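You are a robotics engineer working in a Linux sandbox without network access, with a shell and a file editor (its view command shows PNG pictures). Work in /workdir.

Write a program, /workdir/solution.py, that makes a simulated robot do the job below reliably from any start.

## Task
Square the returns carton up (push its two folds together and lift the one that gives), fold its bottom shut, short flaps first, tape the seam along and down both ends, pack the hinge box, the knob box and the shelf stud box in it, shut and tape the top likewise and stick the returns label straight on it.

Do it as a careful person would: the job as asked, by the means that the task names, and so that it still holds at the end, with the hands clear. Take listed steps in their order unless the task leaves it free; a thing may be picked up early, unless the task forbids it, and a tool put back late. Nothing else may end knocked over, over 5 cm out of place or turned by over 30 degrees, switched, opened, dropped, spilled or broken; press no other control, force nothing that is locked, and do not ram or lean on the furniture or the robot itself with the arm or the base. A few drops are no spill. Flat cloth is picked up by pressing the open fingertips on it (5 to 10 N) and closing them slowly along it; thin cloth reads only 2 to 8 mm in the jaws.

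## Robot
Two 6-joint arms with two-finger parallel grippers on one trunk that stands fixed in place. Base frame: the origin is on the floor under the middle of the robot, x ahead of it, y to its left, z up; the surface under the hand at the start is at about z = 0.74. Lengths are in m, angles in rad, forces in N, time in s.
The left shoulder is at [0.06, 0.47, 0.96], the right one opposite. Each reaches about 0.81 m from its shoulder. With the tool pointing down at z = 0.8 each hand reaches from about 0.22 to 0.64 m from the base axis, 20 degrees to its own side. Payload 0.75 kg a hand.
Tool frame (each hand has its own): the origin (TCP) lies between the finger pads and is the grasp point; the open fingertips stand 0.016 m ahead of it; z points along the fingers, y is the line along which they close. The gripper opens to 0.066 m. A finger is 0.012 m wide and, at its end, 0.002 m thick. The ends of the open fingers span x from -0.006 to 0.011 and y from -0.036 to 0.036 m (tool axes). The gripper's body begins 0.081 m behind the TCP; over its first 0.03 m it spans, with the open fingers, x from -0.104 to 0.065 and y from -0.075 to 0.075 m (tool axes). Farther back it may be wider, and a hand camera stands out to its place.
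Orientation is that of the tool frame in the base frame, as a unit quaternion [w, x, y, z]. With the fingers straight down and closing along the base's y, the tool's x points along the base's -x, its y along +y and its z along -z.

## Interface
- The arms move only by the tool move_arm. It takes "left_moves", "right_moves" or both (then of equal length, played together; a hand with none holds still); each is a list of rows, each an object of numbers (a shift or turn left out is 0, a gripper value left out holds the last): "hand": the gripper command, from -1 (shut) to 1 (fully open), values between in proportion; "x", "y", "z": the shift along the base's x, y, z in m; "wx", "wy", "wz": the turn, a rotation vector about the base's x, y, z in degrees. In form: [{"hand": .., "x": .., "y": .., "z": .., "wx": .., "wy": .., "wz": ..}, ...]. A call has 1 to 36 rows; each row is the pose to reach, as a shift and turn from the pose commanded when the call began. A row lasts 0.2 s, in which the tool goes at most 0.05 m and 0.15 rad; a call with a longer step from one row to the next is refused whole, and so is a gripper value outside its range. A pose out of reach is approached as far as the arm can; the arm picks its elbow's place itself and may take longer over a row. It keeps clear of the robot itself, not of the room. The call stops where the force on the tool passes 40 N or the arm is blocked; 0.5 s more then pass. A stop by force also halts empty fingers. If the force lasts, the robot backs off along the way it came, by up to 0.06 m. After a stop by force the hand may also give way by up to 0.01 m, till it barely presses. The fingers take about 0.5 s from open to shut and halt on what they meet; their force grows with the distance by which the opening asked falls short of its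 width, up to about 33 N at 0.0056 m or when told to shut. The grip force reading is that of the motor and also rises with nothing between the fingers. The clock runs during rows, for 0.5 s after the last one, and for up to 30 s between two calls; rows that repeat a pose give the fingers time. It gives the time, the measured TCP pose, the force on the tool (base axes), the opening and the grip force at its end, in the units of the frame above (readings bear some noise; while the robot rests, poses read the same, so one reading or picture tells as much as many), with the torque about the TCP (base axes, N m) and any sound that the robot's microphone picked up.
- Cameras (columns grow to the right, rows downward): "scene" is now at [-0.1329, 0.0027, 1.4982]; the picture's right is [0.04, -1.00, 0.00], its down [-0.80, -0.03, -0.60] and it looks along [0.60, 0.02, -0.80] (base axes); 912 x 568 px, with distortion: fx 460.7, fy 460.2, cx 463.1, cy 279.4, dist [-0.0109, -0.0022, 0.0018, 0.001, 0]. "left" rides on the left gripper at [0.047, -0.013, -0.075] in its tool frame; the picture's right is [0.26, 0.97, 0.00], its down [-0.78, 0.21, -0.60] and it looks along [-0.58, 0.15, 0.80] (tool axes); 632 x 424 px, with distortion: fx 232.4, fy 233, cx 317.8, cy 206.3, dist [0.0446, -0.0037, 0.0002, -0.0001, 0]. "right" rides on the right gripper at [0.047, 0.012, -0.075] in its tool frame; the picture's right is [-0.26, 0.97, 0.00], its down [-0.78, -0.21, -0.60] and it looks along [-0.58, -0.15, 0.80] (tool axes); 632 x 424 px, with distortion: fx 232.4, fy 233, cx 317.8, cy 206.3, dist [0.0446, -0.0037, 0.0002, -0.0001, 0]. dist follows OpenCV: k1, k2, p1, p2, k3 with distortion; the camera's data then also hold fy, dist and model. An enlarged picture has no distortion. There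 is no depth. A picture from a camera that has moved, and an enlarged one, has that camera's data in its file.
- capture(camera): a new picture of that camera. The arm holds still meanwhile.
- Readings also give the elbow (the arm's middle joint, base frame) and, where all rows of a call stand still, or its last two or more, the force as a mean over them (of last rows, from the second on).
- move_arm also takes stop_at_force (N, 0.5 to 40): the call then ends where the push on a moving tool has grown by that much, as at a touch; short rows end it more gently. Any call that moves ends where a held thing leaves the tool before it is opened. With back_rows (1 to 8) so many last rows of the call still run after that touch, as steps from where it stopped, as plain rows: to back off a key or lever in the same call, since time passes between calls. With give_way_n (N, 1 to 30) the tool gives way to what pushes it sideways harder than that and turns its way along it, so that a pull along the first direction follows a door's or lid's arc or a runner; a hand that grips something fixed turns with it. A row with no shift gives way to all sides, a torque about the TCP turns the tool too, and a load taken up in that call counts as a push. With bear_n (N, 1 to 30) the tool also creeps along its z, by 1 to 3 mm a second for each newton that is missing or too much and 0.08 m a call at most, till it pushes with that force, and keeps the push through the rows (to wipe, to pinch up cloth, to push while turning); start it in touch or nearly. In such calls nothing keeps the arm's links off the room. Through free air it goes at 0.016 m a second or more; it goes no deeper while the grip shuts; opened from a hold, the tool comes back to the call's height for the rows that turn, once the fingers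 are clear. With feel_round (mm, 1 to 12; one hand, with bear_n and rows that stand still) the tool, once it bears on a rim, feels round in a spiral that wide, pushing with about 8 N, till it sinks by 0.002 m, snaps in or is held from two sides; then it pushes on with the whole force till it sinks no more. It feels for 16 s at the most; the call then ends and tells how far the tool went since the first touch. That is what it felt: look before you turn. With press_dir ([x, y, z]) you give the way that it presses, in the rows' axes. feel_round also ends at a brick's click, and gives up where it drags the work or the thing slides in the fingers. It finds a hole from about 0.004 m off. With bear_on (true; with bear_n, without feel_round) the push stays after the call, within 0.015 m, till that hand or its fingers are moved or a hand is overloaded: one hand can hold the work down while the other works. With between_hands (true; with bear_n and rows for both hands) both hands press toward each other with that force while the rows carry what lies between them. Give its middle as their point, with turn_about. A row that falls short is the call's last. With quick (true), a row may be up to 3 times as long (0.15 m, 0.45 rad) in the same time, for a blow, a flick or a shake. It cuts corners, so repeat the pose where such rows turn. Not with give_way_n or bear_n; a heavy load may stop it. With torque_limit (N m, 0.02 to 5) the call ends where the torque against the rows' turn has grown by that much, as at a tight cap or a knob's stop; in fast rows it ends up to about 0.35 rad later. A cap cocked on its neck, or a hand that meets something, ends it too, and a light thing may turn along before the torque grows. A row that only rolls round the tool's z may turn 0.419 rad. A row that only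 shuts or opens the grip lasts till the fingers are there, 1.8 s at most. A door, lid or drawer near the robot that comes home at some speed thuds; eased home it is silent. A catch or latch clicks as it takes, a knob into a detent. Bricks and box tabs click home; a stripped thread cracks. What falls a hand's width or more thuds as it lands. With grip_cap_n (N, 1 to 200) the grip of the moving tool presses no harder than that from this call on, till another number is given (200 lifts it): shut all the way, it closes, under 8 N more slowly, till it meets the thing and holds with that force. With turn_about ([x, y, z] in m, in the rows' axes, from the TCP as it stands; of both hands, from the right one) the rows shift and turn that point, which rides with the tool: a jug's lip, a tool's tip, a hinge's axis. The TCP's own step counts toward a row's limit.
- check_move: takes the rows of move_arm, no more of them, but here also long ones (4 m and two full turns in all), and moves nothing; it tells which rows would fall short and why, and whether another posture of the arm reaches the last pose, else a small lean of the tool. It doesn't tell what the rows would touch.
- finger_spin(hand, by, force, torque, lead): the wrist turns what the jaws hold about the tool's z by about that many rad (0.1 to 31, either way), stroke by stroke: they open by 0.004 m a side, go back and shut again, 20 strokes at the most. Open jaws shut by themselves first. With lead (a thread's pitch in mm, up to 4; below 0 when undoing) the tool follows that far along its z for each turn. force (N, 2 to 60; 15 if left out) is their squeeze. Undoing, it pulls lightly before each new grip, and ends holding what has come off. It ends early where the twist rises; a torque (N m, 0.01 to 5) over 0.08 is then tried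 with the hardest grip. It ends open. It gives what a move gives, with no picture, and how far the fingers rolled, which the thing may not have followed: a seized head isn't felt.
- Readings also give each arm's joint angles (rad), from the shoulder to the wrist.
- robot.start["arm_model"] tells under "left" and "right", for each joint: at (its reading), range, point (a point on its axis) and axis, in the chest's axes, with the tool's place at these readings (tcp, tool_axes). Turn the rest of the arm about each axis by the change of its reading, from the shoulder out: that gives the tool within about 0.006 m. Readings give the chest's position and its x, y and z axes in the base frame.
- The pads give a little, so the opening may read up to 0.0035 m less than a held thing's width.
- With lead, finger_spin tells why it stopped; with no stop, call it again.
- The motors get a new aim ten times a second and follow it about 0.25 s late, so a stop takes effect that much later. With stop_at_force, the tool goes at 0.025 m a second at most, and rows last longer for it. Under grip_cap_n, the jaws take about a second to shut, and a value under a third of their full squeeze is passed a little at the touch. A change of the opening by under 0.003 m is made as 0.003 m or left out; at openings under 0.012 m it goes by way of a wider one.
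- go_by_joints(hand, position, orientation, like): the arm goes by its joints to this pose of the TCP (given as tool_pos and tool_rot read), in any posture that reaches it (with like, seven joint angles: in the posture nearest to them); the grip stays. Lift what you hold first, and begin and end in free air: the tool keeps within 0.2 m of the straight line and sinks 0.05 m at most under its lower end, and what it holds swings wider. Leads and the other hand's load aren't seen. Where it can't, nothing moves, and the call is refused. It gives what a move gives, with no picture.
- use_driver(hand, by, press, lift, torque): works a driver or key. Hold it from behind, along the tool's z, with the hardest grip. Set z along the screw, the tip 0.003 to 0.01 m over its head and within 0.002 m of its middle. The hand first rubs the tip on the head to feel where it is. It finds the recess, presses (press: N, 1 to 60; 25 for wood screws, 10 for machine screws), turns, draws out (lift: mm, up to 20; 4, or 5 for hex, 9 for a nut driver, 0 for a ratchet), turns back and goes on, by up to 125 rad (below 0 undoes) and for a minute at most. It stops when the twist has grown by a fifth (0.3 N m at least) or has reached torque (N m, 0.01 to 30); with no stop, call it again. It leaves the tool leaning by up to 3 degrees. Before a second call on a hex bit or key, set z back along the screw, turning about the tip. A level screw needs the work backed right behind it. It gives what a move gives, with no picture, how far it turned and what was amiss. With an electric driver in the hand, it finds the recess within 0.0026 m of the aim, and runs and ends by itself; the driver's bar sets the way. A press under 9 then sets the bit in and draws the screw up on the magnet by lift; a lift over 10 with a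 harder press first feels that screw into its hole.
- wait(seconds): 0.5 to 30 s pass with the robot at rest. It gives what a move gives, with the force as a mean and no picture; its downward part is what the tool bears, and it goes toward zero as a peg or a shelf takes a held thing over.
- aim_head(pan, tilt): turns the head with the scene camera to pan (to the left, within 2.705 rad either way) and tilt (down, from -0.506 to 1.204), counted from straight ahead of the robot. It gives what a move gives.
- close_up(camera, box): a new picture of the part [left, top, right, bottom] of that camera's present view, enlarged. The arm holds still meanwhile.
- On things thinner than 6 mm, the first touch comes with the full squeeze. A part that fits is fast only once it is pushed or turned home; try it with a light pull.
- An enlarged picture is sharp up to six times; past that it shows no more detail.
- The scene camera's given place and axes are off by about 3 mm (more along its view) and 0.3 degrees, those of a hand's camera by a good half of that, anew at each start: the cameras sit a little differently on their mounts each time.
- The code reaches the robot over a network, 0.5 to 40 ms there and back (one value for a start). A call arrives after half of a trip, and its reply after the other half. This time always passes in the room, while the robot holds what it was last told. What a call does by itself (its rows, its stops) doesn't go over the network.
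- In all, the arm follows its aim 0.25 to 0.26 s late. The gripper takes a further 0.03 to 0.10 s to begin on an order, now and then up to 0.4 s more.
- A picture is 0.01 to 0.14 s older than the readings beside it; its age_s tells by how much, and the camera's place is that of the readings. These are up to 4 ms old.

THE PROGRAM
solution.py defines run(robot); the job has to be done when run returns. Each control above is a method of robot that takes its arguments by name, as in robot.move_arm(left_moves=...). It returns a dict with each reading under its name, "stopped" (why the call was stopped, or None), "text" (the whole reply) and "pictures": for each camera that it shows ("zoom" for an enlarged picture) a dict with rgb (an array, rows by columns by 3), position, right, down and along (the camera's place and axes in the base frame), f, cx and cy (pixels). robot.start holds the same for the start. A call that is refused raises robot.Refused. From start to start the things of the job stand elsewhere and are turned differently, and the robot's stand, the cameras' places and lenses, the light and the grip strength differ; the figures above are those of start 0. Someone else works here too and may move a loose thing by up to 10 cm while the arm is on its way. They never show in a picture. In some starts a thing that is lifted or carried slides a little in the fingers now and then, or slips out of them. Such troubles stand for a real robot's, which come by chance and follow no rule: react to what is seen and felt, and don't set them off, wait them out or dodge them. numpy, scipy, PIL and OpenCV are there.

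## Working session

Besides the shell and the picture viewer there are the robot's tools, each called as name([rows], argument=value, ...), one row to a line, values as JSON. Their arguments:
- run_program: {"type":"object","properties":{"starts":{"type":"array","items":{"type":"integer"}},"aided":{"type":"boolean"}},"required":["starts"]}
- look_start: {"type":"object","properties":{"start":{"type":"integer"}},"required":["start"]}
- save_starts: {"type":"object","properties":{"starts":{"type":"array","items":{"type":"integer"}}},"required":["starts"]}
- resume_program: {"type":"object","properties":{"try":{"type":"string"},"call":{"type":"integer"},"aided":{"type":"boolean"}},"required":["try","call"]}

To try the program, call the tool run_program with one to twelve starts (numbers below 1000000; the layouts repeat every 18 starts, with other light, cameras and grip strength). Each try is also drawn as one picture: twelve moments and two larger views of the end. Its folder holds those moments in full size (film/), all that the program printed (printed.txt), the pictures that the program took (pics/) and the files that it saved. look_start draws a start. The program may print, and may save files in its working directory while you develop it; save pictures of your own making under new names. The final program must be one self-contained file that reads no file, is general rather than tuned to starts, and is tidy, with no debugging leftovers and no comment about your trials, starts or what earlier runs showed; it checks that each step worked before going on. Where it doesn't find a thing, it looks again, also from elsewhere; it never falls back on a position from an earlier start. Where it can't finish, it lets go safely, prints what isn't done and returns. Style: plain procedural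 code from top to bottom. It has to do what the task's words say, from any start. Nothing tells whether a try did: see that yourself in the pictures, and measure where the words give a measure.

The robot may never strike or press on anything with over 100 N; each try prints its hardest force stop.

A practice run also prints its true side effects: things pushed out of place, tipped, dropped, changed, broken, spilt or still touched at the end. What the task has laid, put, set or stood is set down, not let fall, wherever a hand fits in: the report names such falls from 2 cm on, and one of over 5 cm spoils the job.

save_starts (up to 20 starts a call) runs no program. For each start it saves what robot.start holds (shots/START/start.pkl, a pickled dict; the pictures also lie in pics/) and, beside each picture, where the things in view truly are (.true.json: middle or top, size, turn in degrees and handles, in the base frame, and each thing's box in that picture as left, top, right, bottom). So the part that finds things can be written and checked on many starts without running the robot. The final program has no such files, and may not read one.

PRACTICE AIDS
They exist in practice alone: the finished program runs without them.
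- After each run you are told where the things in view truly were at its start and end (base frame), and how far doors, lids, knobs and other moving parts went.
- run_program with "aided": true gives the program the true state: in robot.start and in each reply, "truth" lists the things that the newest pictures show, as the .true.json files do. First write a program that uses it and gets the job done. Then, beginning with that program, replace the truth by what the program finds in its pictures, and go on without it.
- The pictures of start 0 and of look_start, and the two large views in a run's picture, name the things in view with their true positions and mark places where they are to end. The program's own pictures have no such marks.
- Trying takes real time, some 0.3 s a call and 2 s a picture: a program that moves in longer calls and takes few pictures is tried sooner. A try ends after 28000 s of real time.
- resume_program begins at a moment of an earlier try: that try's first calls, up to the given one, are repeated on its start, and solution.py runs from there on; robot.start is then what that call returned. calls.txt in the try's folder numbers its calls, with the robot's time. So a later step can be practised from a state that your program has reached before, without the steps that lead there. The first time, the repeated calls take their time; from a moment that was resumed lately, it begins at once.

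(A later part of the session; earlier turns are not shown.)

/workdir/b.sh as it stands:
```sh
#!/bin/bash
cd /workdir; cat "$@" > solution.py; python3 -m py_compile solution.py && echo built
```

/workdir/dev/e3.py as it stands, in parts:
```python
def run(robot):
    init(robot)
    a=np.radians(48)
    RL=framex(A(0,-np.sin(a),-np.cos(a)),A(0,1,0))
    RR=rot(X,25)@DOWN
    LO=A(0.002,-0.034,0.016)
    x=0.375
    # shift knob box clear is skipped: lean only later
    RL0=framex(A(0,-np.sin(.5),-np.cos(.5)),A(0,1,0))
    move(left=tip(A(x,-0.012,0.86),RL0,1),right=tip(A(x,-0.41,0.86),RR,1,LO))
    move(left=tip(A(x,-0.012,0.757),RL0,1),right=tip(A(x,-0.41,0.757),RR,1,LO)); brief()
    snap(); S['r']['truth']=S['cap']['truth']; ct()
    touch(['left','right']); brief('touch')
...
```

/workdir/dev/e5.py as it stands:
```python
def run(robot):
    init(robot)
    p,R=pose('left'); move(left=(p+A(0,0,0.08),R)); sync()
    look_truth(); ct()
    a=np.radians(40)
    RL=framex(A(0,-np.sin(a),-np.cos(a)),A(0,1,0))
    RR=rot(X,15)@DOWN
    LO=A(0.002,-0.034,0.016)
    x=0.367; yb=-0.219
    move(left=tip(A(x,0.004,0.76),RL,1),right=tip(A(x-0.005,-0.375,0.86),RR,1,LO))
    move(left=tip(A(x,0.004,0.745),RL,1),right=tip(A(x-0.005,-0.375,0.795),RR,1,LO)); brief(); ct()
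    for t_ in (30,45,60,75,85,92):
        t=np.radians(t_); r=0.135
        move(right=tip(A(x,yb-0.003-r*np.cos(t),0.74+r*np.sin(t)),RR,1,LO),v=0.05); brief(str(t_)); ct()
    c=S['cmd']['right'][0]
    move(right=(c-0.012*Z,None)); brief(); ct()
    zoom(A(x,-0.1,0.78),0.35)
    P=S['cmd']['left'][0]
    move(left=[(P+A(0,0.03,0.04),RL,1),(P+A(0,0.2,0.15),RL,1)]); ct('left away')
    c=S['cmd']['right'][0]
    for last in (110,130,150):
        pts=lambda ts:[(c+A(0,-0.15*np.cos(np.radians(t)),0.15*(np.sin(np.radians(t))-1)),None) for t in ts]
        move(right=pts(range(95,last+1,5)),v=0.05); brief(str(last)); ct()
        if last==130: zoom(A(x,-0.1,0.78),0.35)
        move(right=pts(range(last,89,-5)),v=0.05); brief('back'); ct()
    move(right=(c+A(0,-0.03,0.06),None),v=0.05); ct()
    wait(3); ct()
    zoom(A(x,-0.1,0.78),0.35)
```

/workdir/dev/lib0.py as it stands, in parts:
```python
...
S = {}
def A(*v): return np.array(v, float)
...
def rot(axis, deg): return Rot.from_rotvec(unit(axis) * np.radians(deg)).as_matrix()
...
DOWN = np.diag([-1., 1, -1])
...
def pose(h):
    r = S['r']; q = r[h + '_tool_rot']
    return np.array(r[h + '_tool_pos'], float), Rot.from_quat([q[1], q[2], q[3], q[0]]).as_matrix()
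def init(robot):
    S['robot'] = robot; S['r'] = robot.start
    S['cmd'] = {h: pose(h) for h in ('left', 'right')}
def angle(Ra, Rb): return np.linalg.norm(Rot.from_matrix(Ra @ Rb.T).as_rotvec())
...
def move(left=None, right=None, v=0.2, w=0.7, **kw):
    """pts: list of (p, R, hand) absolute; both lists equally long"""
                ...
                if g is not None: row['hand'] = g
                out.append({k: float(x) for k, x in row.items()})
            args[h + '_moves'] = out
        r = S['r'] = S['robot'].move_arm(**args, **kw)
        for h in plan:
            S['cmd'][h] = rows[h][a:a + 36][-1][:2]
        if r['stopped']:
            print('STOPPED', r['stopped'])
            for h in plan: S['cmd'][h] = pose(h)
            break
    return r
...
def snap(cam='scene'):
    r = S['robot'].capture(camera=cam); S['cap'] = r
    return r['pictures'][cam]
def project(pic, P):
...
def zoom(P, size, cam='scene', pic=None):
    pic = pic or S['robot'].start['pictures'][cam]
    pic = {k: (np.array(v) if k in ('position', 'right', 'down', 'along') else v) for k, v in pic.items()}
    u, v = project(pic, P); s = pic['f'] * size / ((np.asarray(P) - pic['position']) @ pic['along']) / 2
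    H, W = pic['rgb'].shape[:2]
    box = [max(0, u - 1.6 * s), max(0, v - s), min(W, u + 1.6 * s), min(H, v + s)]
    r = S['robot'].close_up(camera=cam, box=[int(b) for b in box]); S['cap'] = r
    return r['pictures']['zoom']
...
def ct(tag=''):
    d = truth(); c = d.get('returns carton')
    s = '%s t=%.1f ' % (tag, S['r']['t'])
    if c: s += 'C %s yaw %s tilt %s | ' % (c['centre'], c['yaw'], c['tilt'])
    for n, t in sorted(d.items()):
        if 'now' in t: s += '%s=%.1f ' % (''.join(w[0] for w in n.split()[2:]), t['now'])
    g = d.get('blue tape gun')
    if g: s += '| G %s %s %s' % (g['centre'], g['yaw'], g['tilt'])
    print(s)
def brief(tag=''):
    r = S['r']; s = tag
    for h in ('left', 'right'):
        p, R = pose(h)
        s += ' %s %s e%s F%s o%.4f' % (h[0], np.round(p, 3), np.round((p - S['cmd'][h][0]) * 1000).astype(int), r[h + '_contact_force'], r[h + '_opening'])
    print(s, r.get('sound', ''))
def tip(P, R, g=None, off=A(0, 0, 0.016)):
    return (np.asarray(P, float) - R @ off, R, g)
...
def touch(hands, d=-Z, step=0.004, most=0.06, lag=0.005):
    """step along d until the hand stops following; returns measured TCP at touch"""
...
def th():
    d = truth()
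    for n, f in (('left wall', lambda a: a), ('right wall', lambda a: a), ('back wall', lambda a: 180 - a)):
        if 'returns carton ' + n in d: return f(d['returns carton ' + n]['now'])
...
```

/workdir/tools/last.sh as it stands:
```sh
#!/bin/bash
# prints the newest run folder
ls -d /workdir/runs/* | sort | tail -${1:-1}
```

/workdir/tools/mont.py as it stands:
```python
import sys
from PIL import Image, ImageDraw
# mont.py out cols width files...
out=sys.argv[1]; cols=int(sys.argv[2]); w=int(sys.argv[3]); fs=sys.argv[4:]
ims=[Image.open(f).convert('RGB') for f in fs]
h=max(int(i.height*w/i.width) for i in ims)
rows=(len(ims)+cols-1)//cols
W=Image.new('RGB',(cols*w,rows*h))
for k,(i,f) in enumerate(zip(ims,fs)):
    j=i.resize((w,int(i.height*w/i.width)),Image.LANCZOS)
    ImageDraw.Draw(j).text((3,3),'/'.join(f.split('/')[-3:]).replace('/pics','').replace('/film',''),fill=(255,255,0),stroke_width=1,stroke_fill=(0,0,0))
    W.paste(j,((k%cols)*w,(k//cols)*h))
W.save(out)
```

View /workdir/m.png

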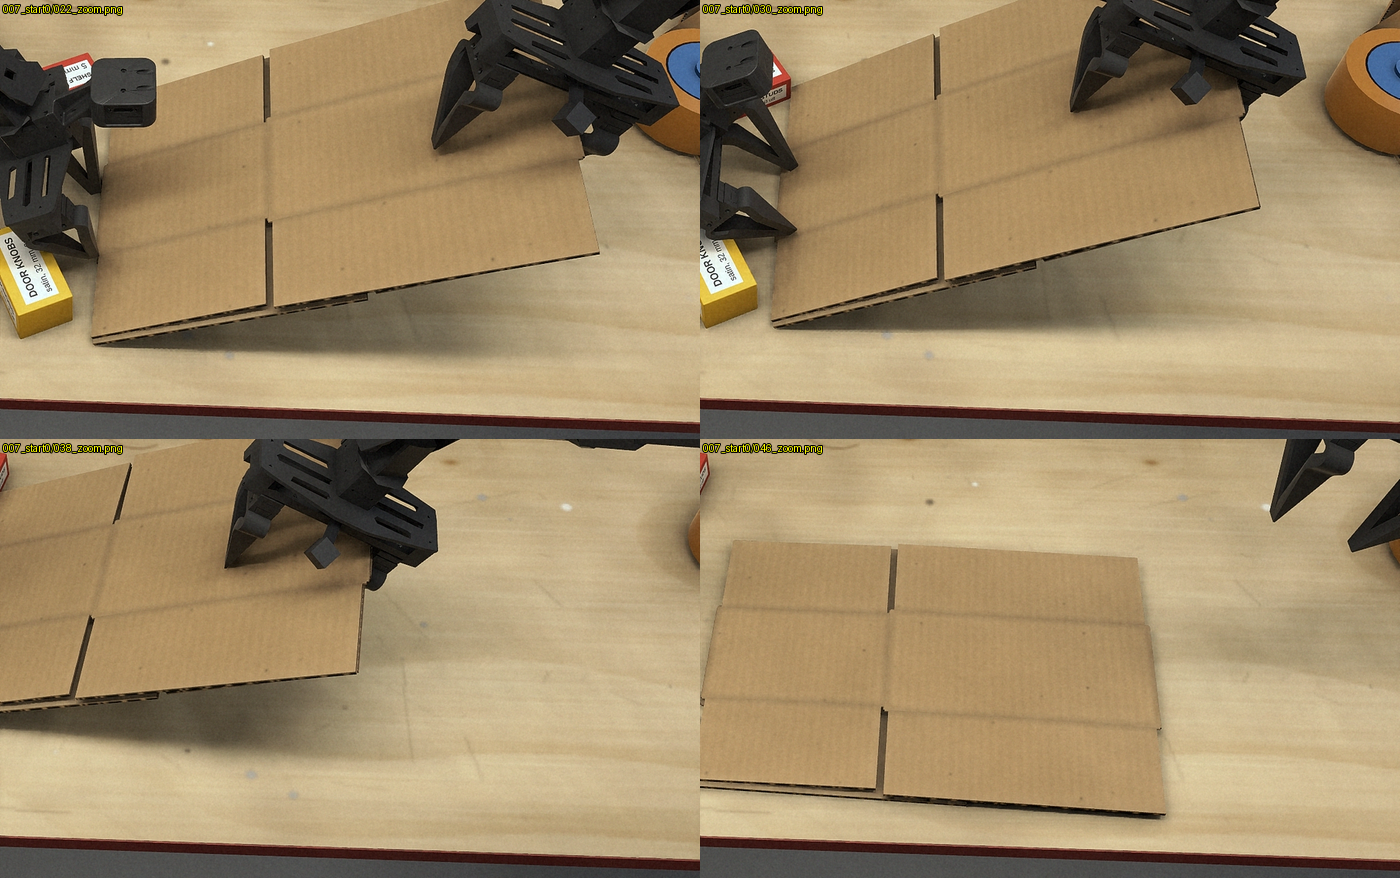

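```bash
cd /workdir; python3 - <<'E'
s=open('dev/lib0.py').read()
s=s.replace("pic = pic or S['robot'].start['pictures'][cam]","pic = pic or S.get('pic_' + cam) or S['robot'].start['pictures'].get(cam) or snap(cam)")
s=s.replace("S['cap'] = r\n    return r['pictures'][cam]","S['cap'] = r; S['pic_' + cam] = r['pictures'][cam]\n    return r['pictures'][cam]")
s=s.replace("""        if 'now' in t: s += '%s=%.1f ' % (''.join(w[0] for w in n.split()[2:]), t['now'])""","""        if 'flap' in n and abs(t['now']) > 1.5: s += '%s=%.0f ' % (''.join(w[0] for w in n.split()[2:4]), t['now'])
    s += 'th=%s ' % th()""").replace("    g = d.get('blue tape gun')\n","    g = d.get('blue tape gun') if S.get('showgun') else None\n")
s+='''
def reach(left=None, right=None, tol=0.0015, n=3, **kw):
    plan = {h: p for h, p in (('left', left), ('right', right)) if p is not None}
    move(left, right, **kw)
    goal = {h: (p[-1] if isinstance(p, list) else p) for h, p in plan.items()}
    for i in range(n):
        fix = {}
        for h, g in goal.items():
            p, R = pose(h); c, Rc = S['cmd'][h]
            Rg = Rc if g[1] is None else g[1]
            if np.linalg.norm(g[0] - p) > tol or angle(Rg, R) > 0.02:
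                fix[h] = (c + np.clip(g[0] - p, -0.02, 0.02), Rg @ R.T @ Rc if g[1] is not None else None)
        if not fix: break
        move(**fix)
def rel(h, d): return (S['cmd'][h][0] + np.asarray(d, float), None)
'''
open('dev/lib0.py','w').write(s)
s=open('dev/e5.py').read()
s=s.replace("move(left=tip(A(x,0.004,0.745),RL,1),right=tip(A(x-0.005,-0.375,0.795),RR,1,LO)); brief(); ct()","reach(left=tip(A(x,0.008,0.755),RL,1),right=tip(A(x-0.005,-0.375,0.795),RR,1,LO)); touch(['left']); brief(); ct()")
s=s.replace("RR=rot(X,15)@DOWN","RR=rot(X,25)@DOWN").replace("r=0.135","r=0.13")
open('dev/e5.py','w').write(s)
E
./b.sh dev/lib0.py dev/e5.py; sed -i 's/^ims=/import os\nif os.path.exists(out): os.remove(out)\nims=/' tools/mont.py
```

```text
built
```

resume_program(try="runs/006_start0", call=24, aided=true)

```text
start 0: the program ran to its end; ended at 75 s after 28 calls; force stops 1, the hardest at 43 N; side effects: none; picture: runs/010_start0/film.png
truly, at the start (base frame, m): returns carton middle [0.375, -0.132, 0.742], turned -90.0 degrees; hinge box middle [0.338, 0.208, 0.759], turned -56.0 degrees; returns carton inside top [0.331, -0.133, 0.818], turned -90.0 degrees; knob box middle [0.325, 0.058, 0.759], turned 24.0 degrees; shelf stud box middle [0.531, 0.038, 0.754], turned 117.0 degrees; returns label middle [0.523, 0.204, 0.815], turned -117.0 degrees; returns carton left wall middle [0.375, -0.097, 0.748], turned to 2.0 degrees (shut 90.0, open 0.0); returns carton left bottom flap middle [0.29, -0.098, 0.748], turned to 0.0 degrees (shut 90.0, open 0.0); returns carton front bottom flap middle [0.287, -0.133, 0.742], turned to 0.0 degrees (shut 90.0, open 0.0); label feeder middle [0.546, 0.193, 0.777], turned -117.0 degrees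; returns carton left top flap middle [0.46, -0.097, 0.748], turned to 0.0 degrees (shut 90.0, open 0.0); returns carton front top flap middle [0.464, -0.132, 0.742], turned to 0.0 degrees (shut 90.0, open 0.0); returns carton back wall middle [0.376, -0.282, 0.751], turned to 178.0 degrees (shut 90.0, open 0.0); returns carton back bottom flap middle [0.288, -0.283, 0.751], turned to 0.0 degrees (shut 90.0, open 0.0); returns carton back top flap middle [0.465, -0.282, 0.751], turned to 0.0 degrees (shut 90.0, open 0.0)
truly, at the end (base frame, m): returns carton middle [0.367, 0.014, 0.742], turned -90.0 degrees; hinge box middle [0.338, 0.225, 0.759], turned -54.0 degrees; returns carton inside top [0.322, 0.014, 0.818], turned -90.0 degrees; knob box middle [0.322, 0.147, 0.759], turned 0.0 degrees; shelf stud box middle [0.531, 0.038, 0.754], turned 117.0 degrees; returns label middle [0.523, 0.204, 0.815], turned -117.0 degrees; returns carton back wall middle [0.367, -0.132, 0.776], turned to 168.2 degrees (shut 90.0, open 0.0); returns carton right wall middle [0.368, -0.169, 0.757], turned to 11.8 degrees (shut 90.0, open 0.0); returns carton back bottom flap middle [0.279, -0.133, 0.776], turned to 0.0 degrees (shut 90.0, open 0.0); returns carton right bottom flap middle [0.283, -0.17, 0.757], turned to -0.0 degrees (shut 90.0, open 0.0); returns carton back top flap middle [0.456, -0.132, 0.776], turned to 0.0 degrees (shut 90.0, open 0.0); returns carton right top flap middle [0.453, -0.169, 0.757], turned to -0.5 degrees (shut 90.0, open 0.0); returns carton left wall middle [0.367, 0.051, 0.761], turned to 11.8 degrees (shut 90.0, open 0.0); label feeder middle [0.546, 0.193, 0.777], turned -117.0 degrees; returns carton left top flap middle [0.452,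 0.052, 0.761], turned to -0.0 degrees (shut 90.0, open 0.0); returns carton left bottom flap middle [0.282, 0.051, 0.761], turned to 0.4 degrees (shut 90.0, open 0.0)
truly, parts that move: returns carton left wall turns from 90 (shut) to 0 (open) degrees: 2 at the start, 2 to 79 on the way, 11.8 at the end; returns carton left bottom flap turns from 90 (shut) to 0 (open) degrees: 0 at the start, 0 to 0.4 on the way, 0.4 at the end; returns carton front bottom flap turns from 90 (shut) to 0 (open) degrees: 0 at the start, 0 to 0 on the way, 0 at the end; returns carton left top flap turns from 90 (shut) to 0 (open) degrees: 0 at the start, 0 to 0 on the way, -0 at the end; returns carton front top flap turns from 90 (shut) to 0 (open) degrees: 0 at the start, 0 to 0.3 on the way, 0.3 at the end; returns carton back wall turns from 90 (shut) to 0 (open) degrees: 178 at the start, 101.1 to 178 on the way, 168.2 at the end; returns carton back bottom flap turns from 90 (shut) to 0 (open) degrees: 0 at the start, 0 to 0 on the way, 0 at the end; returns carton back top flap turns from 90 (shut) to 0 (open) degrees: 0 at the start, 0 to 0 on the way, 0 at the end
tilt 1 | th=33.1 
STOPPED stopped in row 4 (left hand): the force on the tool passed its limit at 43 N (the readings are from after the stop); the commanded pose is now the measured one
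60 l [0.372 0.014 0.777] e[  8 -21  55] F[-1.1, 2.0, 1.4] o0.0658 r [ 0.368 -0.287  0.87 ] e[0 0 0] F[1.1, 0.0, 1.2] o0.0660 
 t=39.9 C [0.369, -0.09, 0.742] yaw -92.0 tilt 0 | th=42.9 
75 l [0.376 0.016 0.781] e[ 13 -19  59] F[-3.9, 9.1, 10.2] o0.0660 r [ 0.369 -0.246  0.887] e[  0 -14  -8] F[-1.4, -5.5, -0.1] o0.0660 
 t=41.8 C [0.373, -0.095, 0.746] yaw -92.0 tilt 2 | th=59.0 
85 l [0.383 0.02  0.78 ] e[ 19 -14  59] F[0.3, 8.7, 3.8] o0.0660 r [ 0.376 -0.224  0.897] e[  7 -15  -1] F[-4.0, -10.5, 5.8] o0.0660 
 t=42.9 C [0.376, -0.097, 0.745] yaw -91.0 tilt 2 | th=69.9 
92 l [0.387 0.023 0.779] e[ 23 -11  57] F[-0.6, 10.0, 3.6] o0.0660 r [ 0.378 -0.209  0.901] e[  9 -15   2] F[-3.1, -12.3, 8.8] o0.0662 
 t=43.9 C [0.377, -0.097, 0.745] yaw -91.0 tilt 2 | th=77.6 
 l [0.39  0.026 0.778] e[27 -9 57] F[0.7, 10.3, 3.1] o0.0660 r [ 0.382 -0.206  0.898] e[ 13 -13  11] F[-3.6, -16.0, 18.1] o0.0664 
 t=44.6 C [0.38, -0.095, 0.743] yaw -90.0 tilt 1 | th=79.0 
left away t=46.8 C [0.369, -0.034, 0.747] yaw -90.0 tilt 3 | th=53.3 
110 l [0.375 0.209 0.928] e[ 11 -25  56] F[2.6, -2.3, -1.9] o0.0660 r [ 0.37  -0.149  0.875] e[ 1 -7 -3] F[-1.9, -4.1, 2.1] o0.0660 
 t=48.9 C [0.368, 0.011, 0.742] yaw -90.0 tilt 0 | th=56.0 
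back l [0.375 0.209 0.928] e[ 11 -25  56] F[2.8, -3.2, -0.7] o0.0660 r [ 0.368 -0.193  0.879] e[-1  0 -8] F[3.0, 2.0, -0.9] o0.0660 
 t=51.2 C [0.367, 0.011, 0.742] yaw -90.0 tilt 0 | th=29.6 
130 l [0.375 0.209 0.928] e[ 11 -25  56] F[2.3, -1.2, -1.5] o0.0660 r [ 0.367 -0.102  0.848] e[-2 -6 -4] F[-2.0, -1.9, 0.9] o0.0660 
 t=55.0 C [0.367, 0.012, 0.742] yaw -90.0 tilt 0 | th=28.1 
back l [0.375 0.209 0.928] e[ 11 -25  56] F[2.8, -0.9, -1.7] o0.0660 r [ 0.368 -0.193  0.879] e[-1  1 -7] F[2.5, 2.5, -1.1] o0.0660 
 t=59.0 C [0.367, 0.012, 0.742] yaw -90.0 tilt 0 | th=27.8 
150 l [0.375 0.209 0.928] e[ 11 -25  56] F[3.4, -1.5, -0.8] o0.0660 r [ 0.369 -0.071  0.807] e[ 0 -7 -4] F[-2.1, -2.2, 1.0] o0.0660 
 t=64.3 C [0.367, 0.015, 0.742] yaw -90.0 tilt 0 | th=11.8 
back l [0.375 0.209 0.928] e[ 11 -25  56] F[3.5, -1.5, -1.8] o0.0660 r [ 0.368 -0.193  0.879] e[-1  1 -8] F[2.2, 3.7, -1.3] o0.0660 
 t=69.8 C [0.367, 0.014, 0.742] yaw -90.0 tilt 0 | th=11.8 
 t=71.8 C [0.367, 0.014, 0.742] yaw -90.0 tilt 0 | th=11.8 
 t=75.3 C [0.367, 0.014, 0.742] yaw -90.0 tilt 0 | th=11.8
```

```bash
cd /workdir; R=$(tools/last.sh); head -18 $R/printed.txt | cut -c1-130; python3 tools/mont.py m.png 3 600 $R/pics/*zoom.png
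```

```text
 t=27.9 C [0.367, -0.109, 0.742] yaw -92.0 tilt 0 | th=26.1 
 l [0.37  0.012 0.774] e[  6 -22  53] F[-1.5, 0.0, 25.2] o0.0660 r [ 0.364 -0.35   0.823] e[ 0 -3  6] F[1.4, 0.5, 2.0] o0.0660 
 t=35.5 C [0.367, -0.109, 0.742] yaw -92.0 tilt 0 | th=26.1 
30 l [0.37  0.012 0.774] e[  6 -22  53] F[-0.8, 0.3, 25.3] o0.0660 r [ 0.364 -0.316  0.832] e[-5 -5 -2] F[-1.1, -0.9, -2.1] o0.066
 t=37.0 C [0.367, -0.097, 0.742] yaw -92.0 tilt 0 | th=27.8 
45 l [0.37  0.012 0.774] e[  6 -22  53] F[-4.2, 3.4, 28.8] o0.0660 r [ 0.364 -0.3    0.854] e[ -5 -10  -6] F[-0.4, -3.5, -2.2] o0.
 t=38.4 C [0.367, -0.088, 0.743] yaw -92.0 tilt 1 | th=33.1 
STOPPED stopped in row 4 (left hand): the force on the tool passed its limit at 43 N (the readings are from after the stop); the c
60 l [0.372 0.014 0.777] e[  8 -21  55] F[-1.1, 2.0, 1.4] o0.0658 r [ 0.368 -0.287  0.87 ] e[0 0 0] F[1.1, 0.0, 1.2] o0.0660 
 t=39.9 C [0.369, -0.09, 0.742] yaw -92.0 tilt 0 | th=42.9 
75 l [0.376 0.016 0.781] e[ 13 -19  59] F[-3.9, 9.1, 10.2] o0.0660 r [ 0.369 -0.246  0.887] e[  0 -14  -8] F[-1.4, -5.5, -0.1] o0.
 t=41.8 C [0.373, -0.095, 0.746] yaw -92.0 tilt 2 | th=59.0 
85 l [0.383 0.02  0.78 ] e[ 19 -14  59] F[0.3, 8.7, 3.8] o0.0660 r [ 0.376 -0.224  0.897] e[  7 -15  -1] F[-4.0, -10.5, 5.8] o0.06
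 t=42.9 C [0.376, -0.097, 0.745] yaw -91.0 tilt 2 | th=69.9 
92 l [0.387 0.023 0.779] e[ 23 -11  57] F[-0.6, 10.0, 3.6] o0.0660 r [ 0.378 -0.209  0.901] e[  9 -15   2] F[-3.1, -12.3, 8.8] o0.
 t=43.9 C [0.377, -0.097, 0.745] yaw -91.0 tilt 2 | th=77.6 
 l [0.39  0.026 0.778] e[27 -9 57] F[0.7, 10.3, 3.1] o0.0660 r [ 0.382 -0.206  0.898] e[ 13 -13  11] F[-3.6, -16.0, 18.1] o0.0664 
 t=44.6 C [0.38, -0.095, 0.743] yaw -90.0 tilt 1 | th=79.0 
```

View /workdir/m.png

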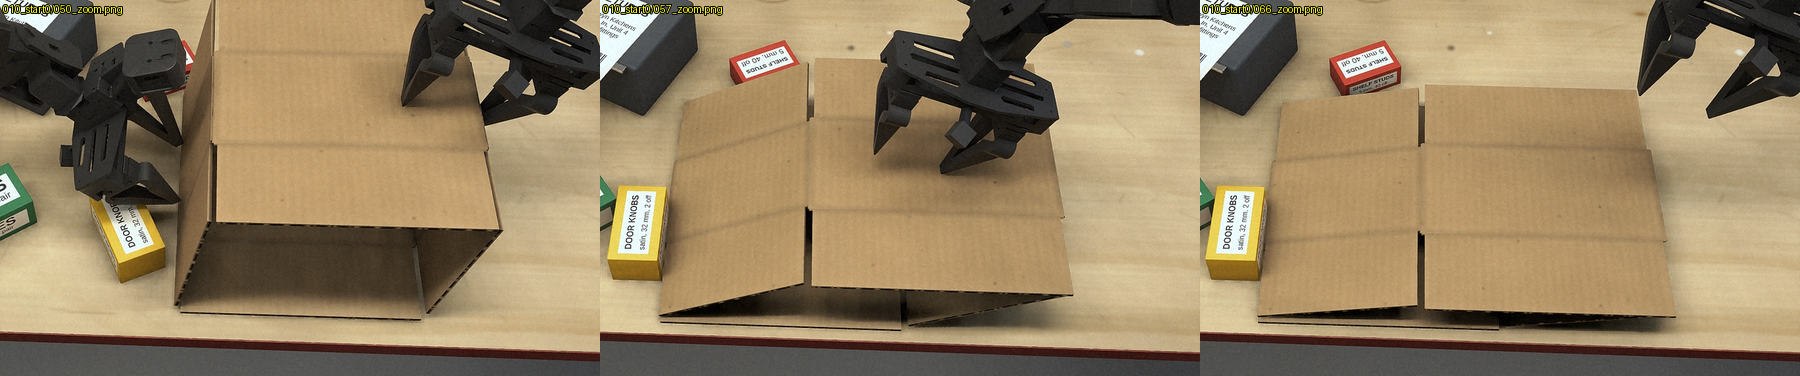

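```bash
cd /workdir; sed -i "s/for h in plan: S\['cmd'\]\[h\] = pose(h)/sync()/" dev/lib0.py; python3 - <<'E'
import pickle,numpy as np
for s in range(18):
    st=pickle.load(open(f'/workdir/shots/{s}/start.pkl','rb')); p=st['pictures']['scene']
    print(s,np.round(p['position'],3),p['f'],p['rgb'].shape[:2],st['head pan, tilt'],st['left_tool_pos'],st['right_tool_pos'],st['right_tool_rot'],st['chest position'])
E
cat > dev/e6.py <<'E'
import pickle
def run(robot):
    init(robot)
    move(left=(A(0.28,0.50,1.15),DOWN),right=(A(0.28,-0.62,1.15),DOWN),v=0.24)
    out=[]
    for pan in (-0.2,):
        r=robot.aim_head(pan=pan,tilt=0.95)
        p=snap(); out.append((p,S['cap']['truth']))
    for P,s in ((A(0.42,-0.15,0.74),0.55),(A(0.48,0.17,0.74),0.55),(A(0.48,-0.5,0.74),0.55)):
        z=zoom(P,s); out.append((z,S['cap']['truth']))
    pickle.dump(out,open('survey.pkl','wb'))
E
./b.sh dev/lib0.py dev/e6.py
```

```text
0 [-0.133  0.003  1.498] 460.7 (568, 912) [0.037, 0.925] [0.3708, 0.1912, 0.987] [0.334, -0.1118, 0.9976] [-0.008, -0.003, 1.0, -0.009] [0.0001, 0.0001, 0.9602]
1 [-0.132  0.002  1.499] 397.2 (568, 912) [0.03, 0.911] [0.4209, 0.2887, 1.0424] [0.3311, -0.1209, 0.9829] [-0.007, -0.002, 1.0, -0.009] [-0.0, -0.0, 0.9602]
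2 [-0.141  0.024  1.493] 385.2 (568, 912) [0.347, 0.998] [0.3545, 0.2212, 1.0459] [0.3296, -0.1266, 1.0524] [-0.007, -0.004, 1.0, -0.008] [-0.0001, 0.0, 0.96]
3 [-0.133  0.024  1.503] 491.4 (568, 912) [0.305, 0.857] [0.4455, 0.3253, 1.0301] [0.3454, -0.0679, 1.0138] [-0.007, -0.003, 1.0, -0.01] [0.0, 0.0, 0.96]
4 [-0.126 -0.008  1.502] 474.8 (568, 912) [-0.106, 0.843] [0.3284, 0.7125, 0.9787] [0.3333, -0.1138, 1.0205] [-0.008, -0.002, 1.0, -0.01] [-0.0, 0.0001, 0.9601]
5 [-0.124  0.015  1.514] 433.0 (568, 912) [0.176, 0.723] [0.27, 0.1061, 1.0655] [0.3328, -0.116, 1.0377] [-0.008, -0.004, 1.0, -0.01] [0.0001, 0.0, 0.9601]
6 [-0.128 -0.011  1.507] 381.0 (568, 912) [-0.134, 0.812] [0.3938, 0.2824, 0.9744] [0.3373, -0.1, 0.9886] [-0.008, -0.003, 1.0, -0.01] [0.0, 0.0001, 0.9599]
7 [-0.135 -0.018  1.498] 459.7 (568, 912) [-0.25, 0.922] [0.3443, 0.0749, 0.9705] [0.4114, -0.2575, 0.9994] [-0.009, -0.002, 1.0, -0.006] [-0.0, 0.0001, 0.9599]
8 [-0.134 -0.034  1.509] 397.4 (568, 912) [-0.438, 0.789] [0.3419, 0.0899, 1.0333] [0.3528, -0.2228, 1.0474] [-0.008, -0.001, 1.0, -0.006] [0.0, 0.0, 0.9601]
9 [-0.151  0.006  1.481] 402.2 (568, 912) [0.096, 1.19] [0.2845, 0.0481, 1.0469] [0.4139, -0.3858, 1.0663] [-0.01, 0.0, 1.0, -0.003] [-0.0001, -0.0, 0.96]
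10 [-0.13   0.003  1.501] 444.8 (568, 912) [0.044, 0.881] [0.3337, 0.1155, 1.0086] [0.3688, -0.1951, 1.0206] [-0.009, -0.002, 1.0, -0.007] [-0.0001, -0.0, 0.9602]
11 [-0.13   0.014  1.504] 480.1 (568, 912) [0.175, 0.846] [0.3224, 0.1467, 1.0465] [0.3214, -0.1454, 1.0356] [-0.007, -0.004, 1.0, -0.006] [-0.0001, 0.0001, 0.96]
12 [-0.129 -0.002  1.504] 399.5 (568, 912) [-0.024, 0.848] [0.3476, 0.0594, 1.0051] [0.4111, -0.3495, 1.0119] [-0.009, 0.0, 1.0, -0.003] [-0.0, -0.0001, 0.96]
13 [-0.132  0.011  1.501] 489.3 (568, 912) [0.145, 0.89] [0.2775, 0.0813, 1.0643] [0.3055, -0.1785, 1.0651] [-0.008, -0.002, 1.0, -0.009] [-0.0001, -0.0002, 0.9599]
14 [-0.137  0.024  1.498] 478.5 (568, 912) [0.326, 0.935] [0.37, 0.1933, 1.0022] [0.3208, -0.148, 1.0155] [-0.006, -0.002, 1.0, -0.008] [-0.0001, 0.0001, 0.9601]
15 [-0.127  0.01   1.508] 433.0 (568, 912) [0.127, 0.798] [0.33, 0.257, 1.075] [0.2839, -0.048, 1.0722] [-0.006, -0.004, 1.0, -0.011] [-0.0001, 0.0, 0.96]
16 [-0.145 -0.009  1.486] 435.0 (568, 912) [-0.148, 1.101] [0.3103, 0.1707, 1.0564] [0.2613, -0.1247, 1.0677] [-0.006, -0.002, 1.0, -0.01] [-0.0, 0.0001, 0.9599]
17 [-0.126  0.007  1.51 ] 479.6 (568, 912) [0.089, 0.777] [0.3921, 0.1403, 0.9675] [0.4006, -0.3, 0.9753] [-0.01, -0.003, 1.0, -0.005] [-0.0, -0.0, 0.9598]
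built
```

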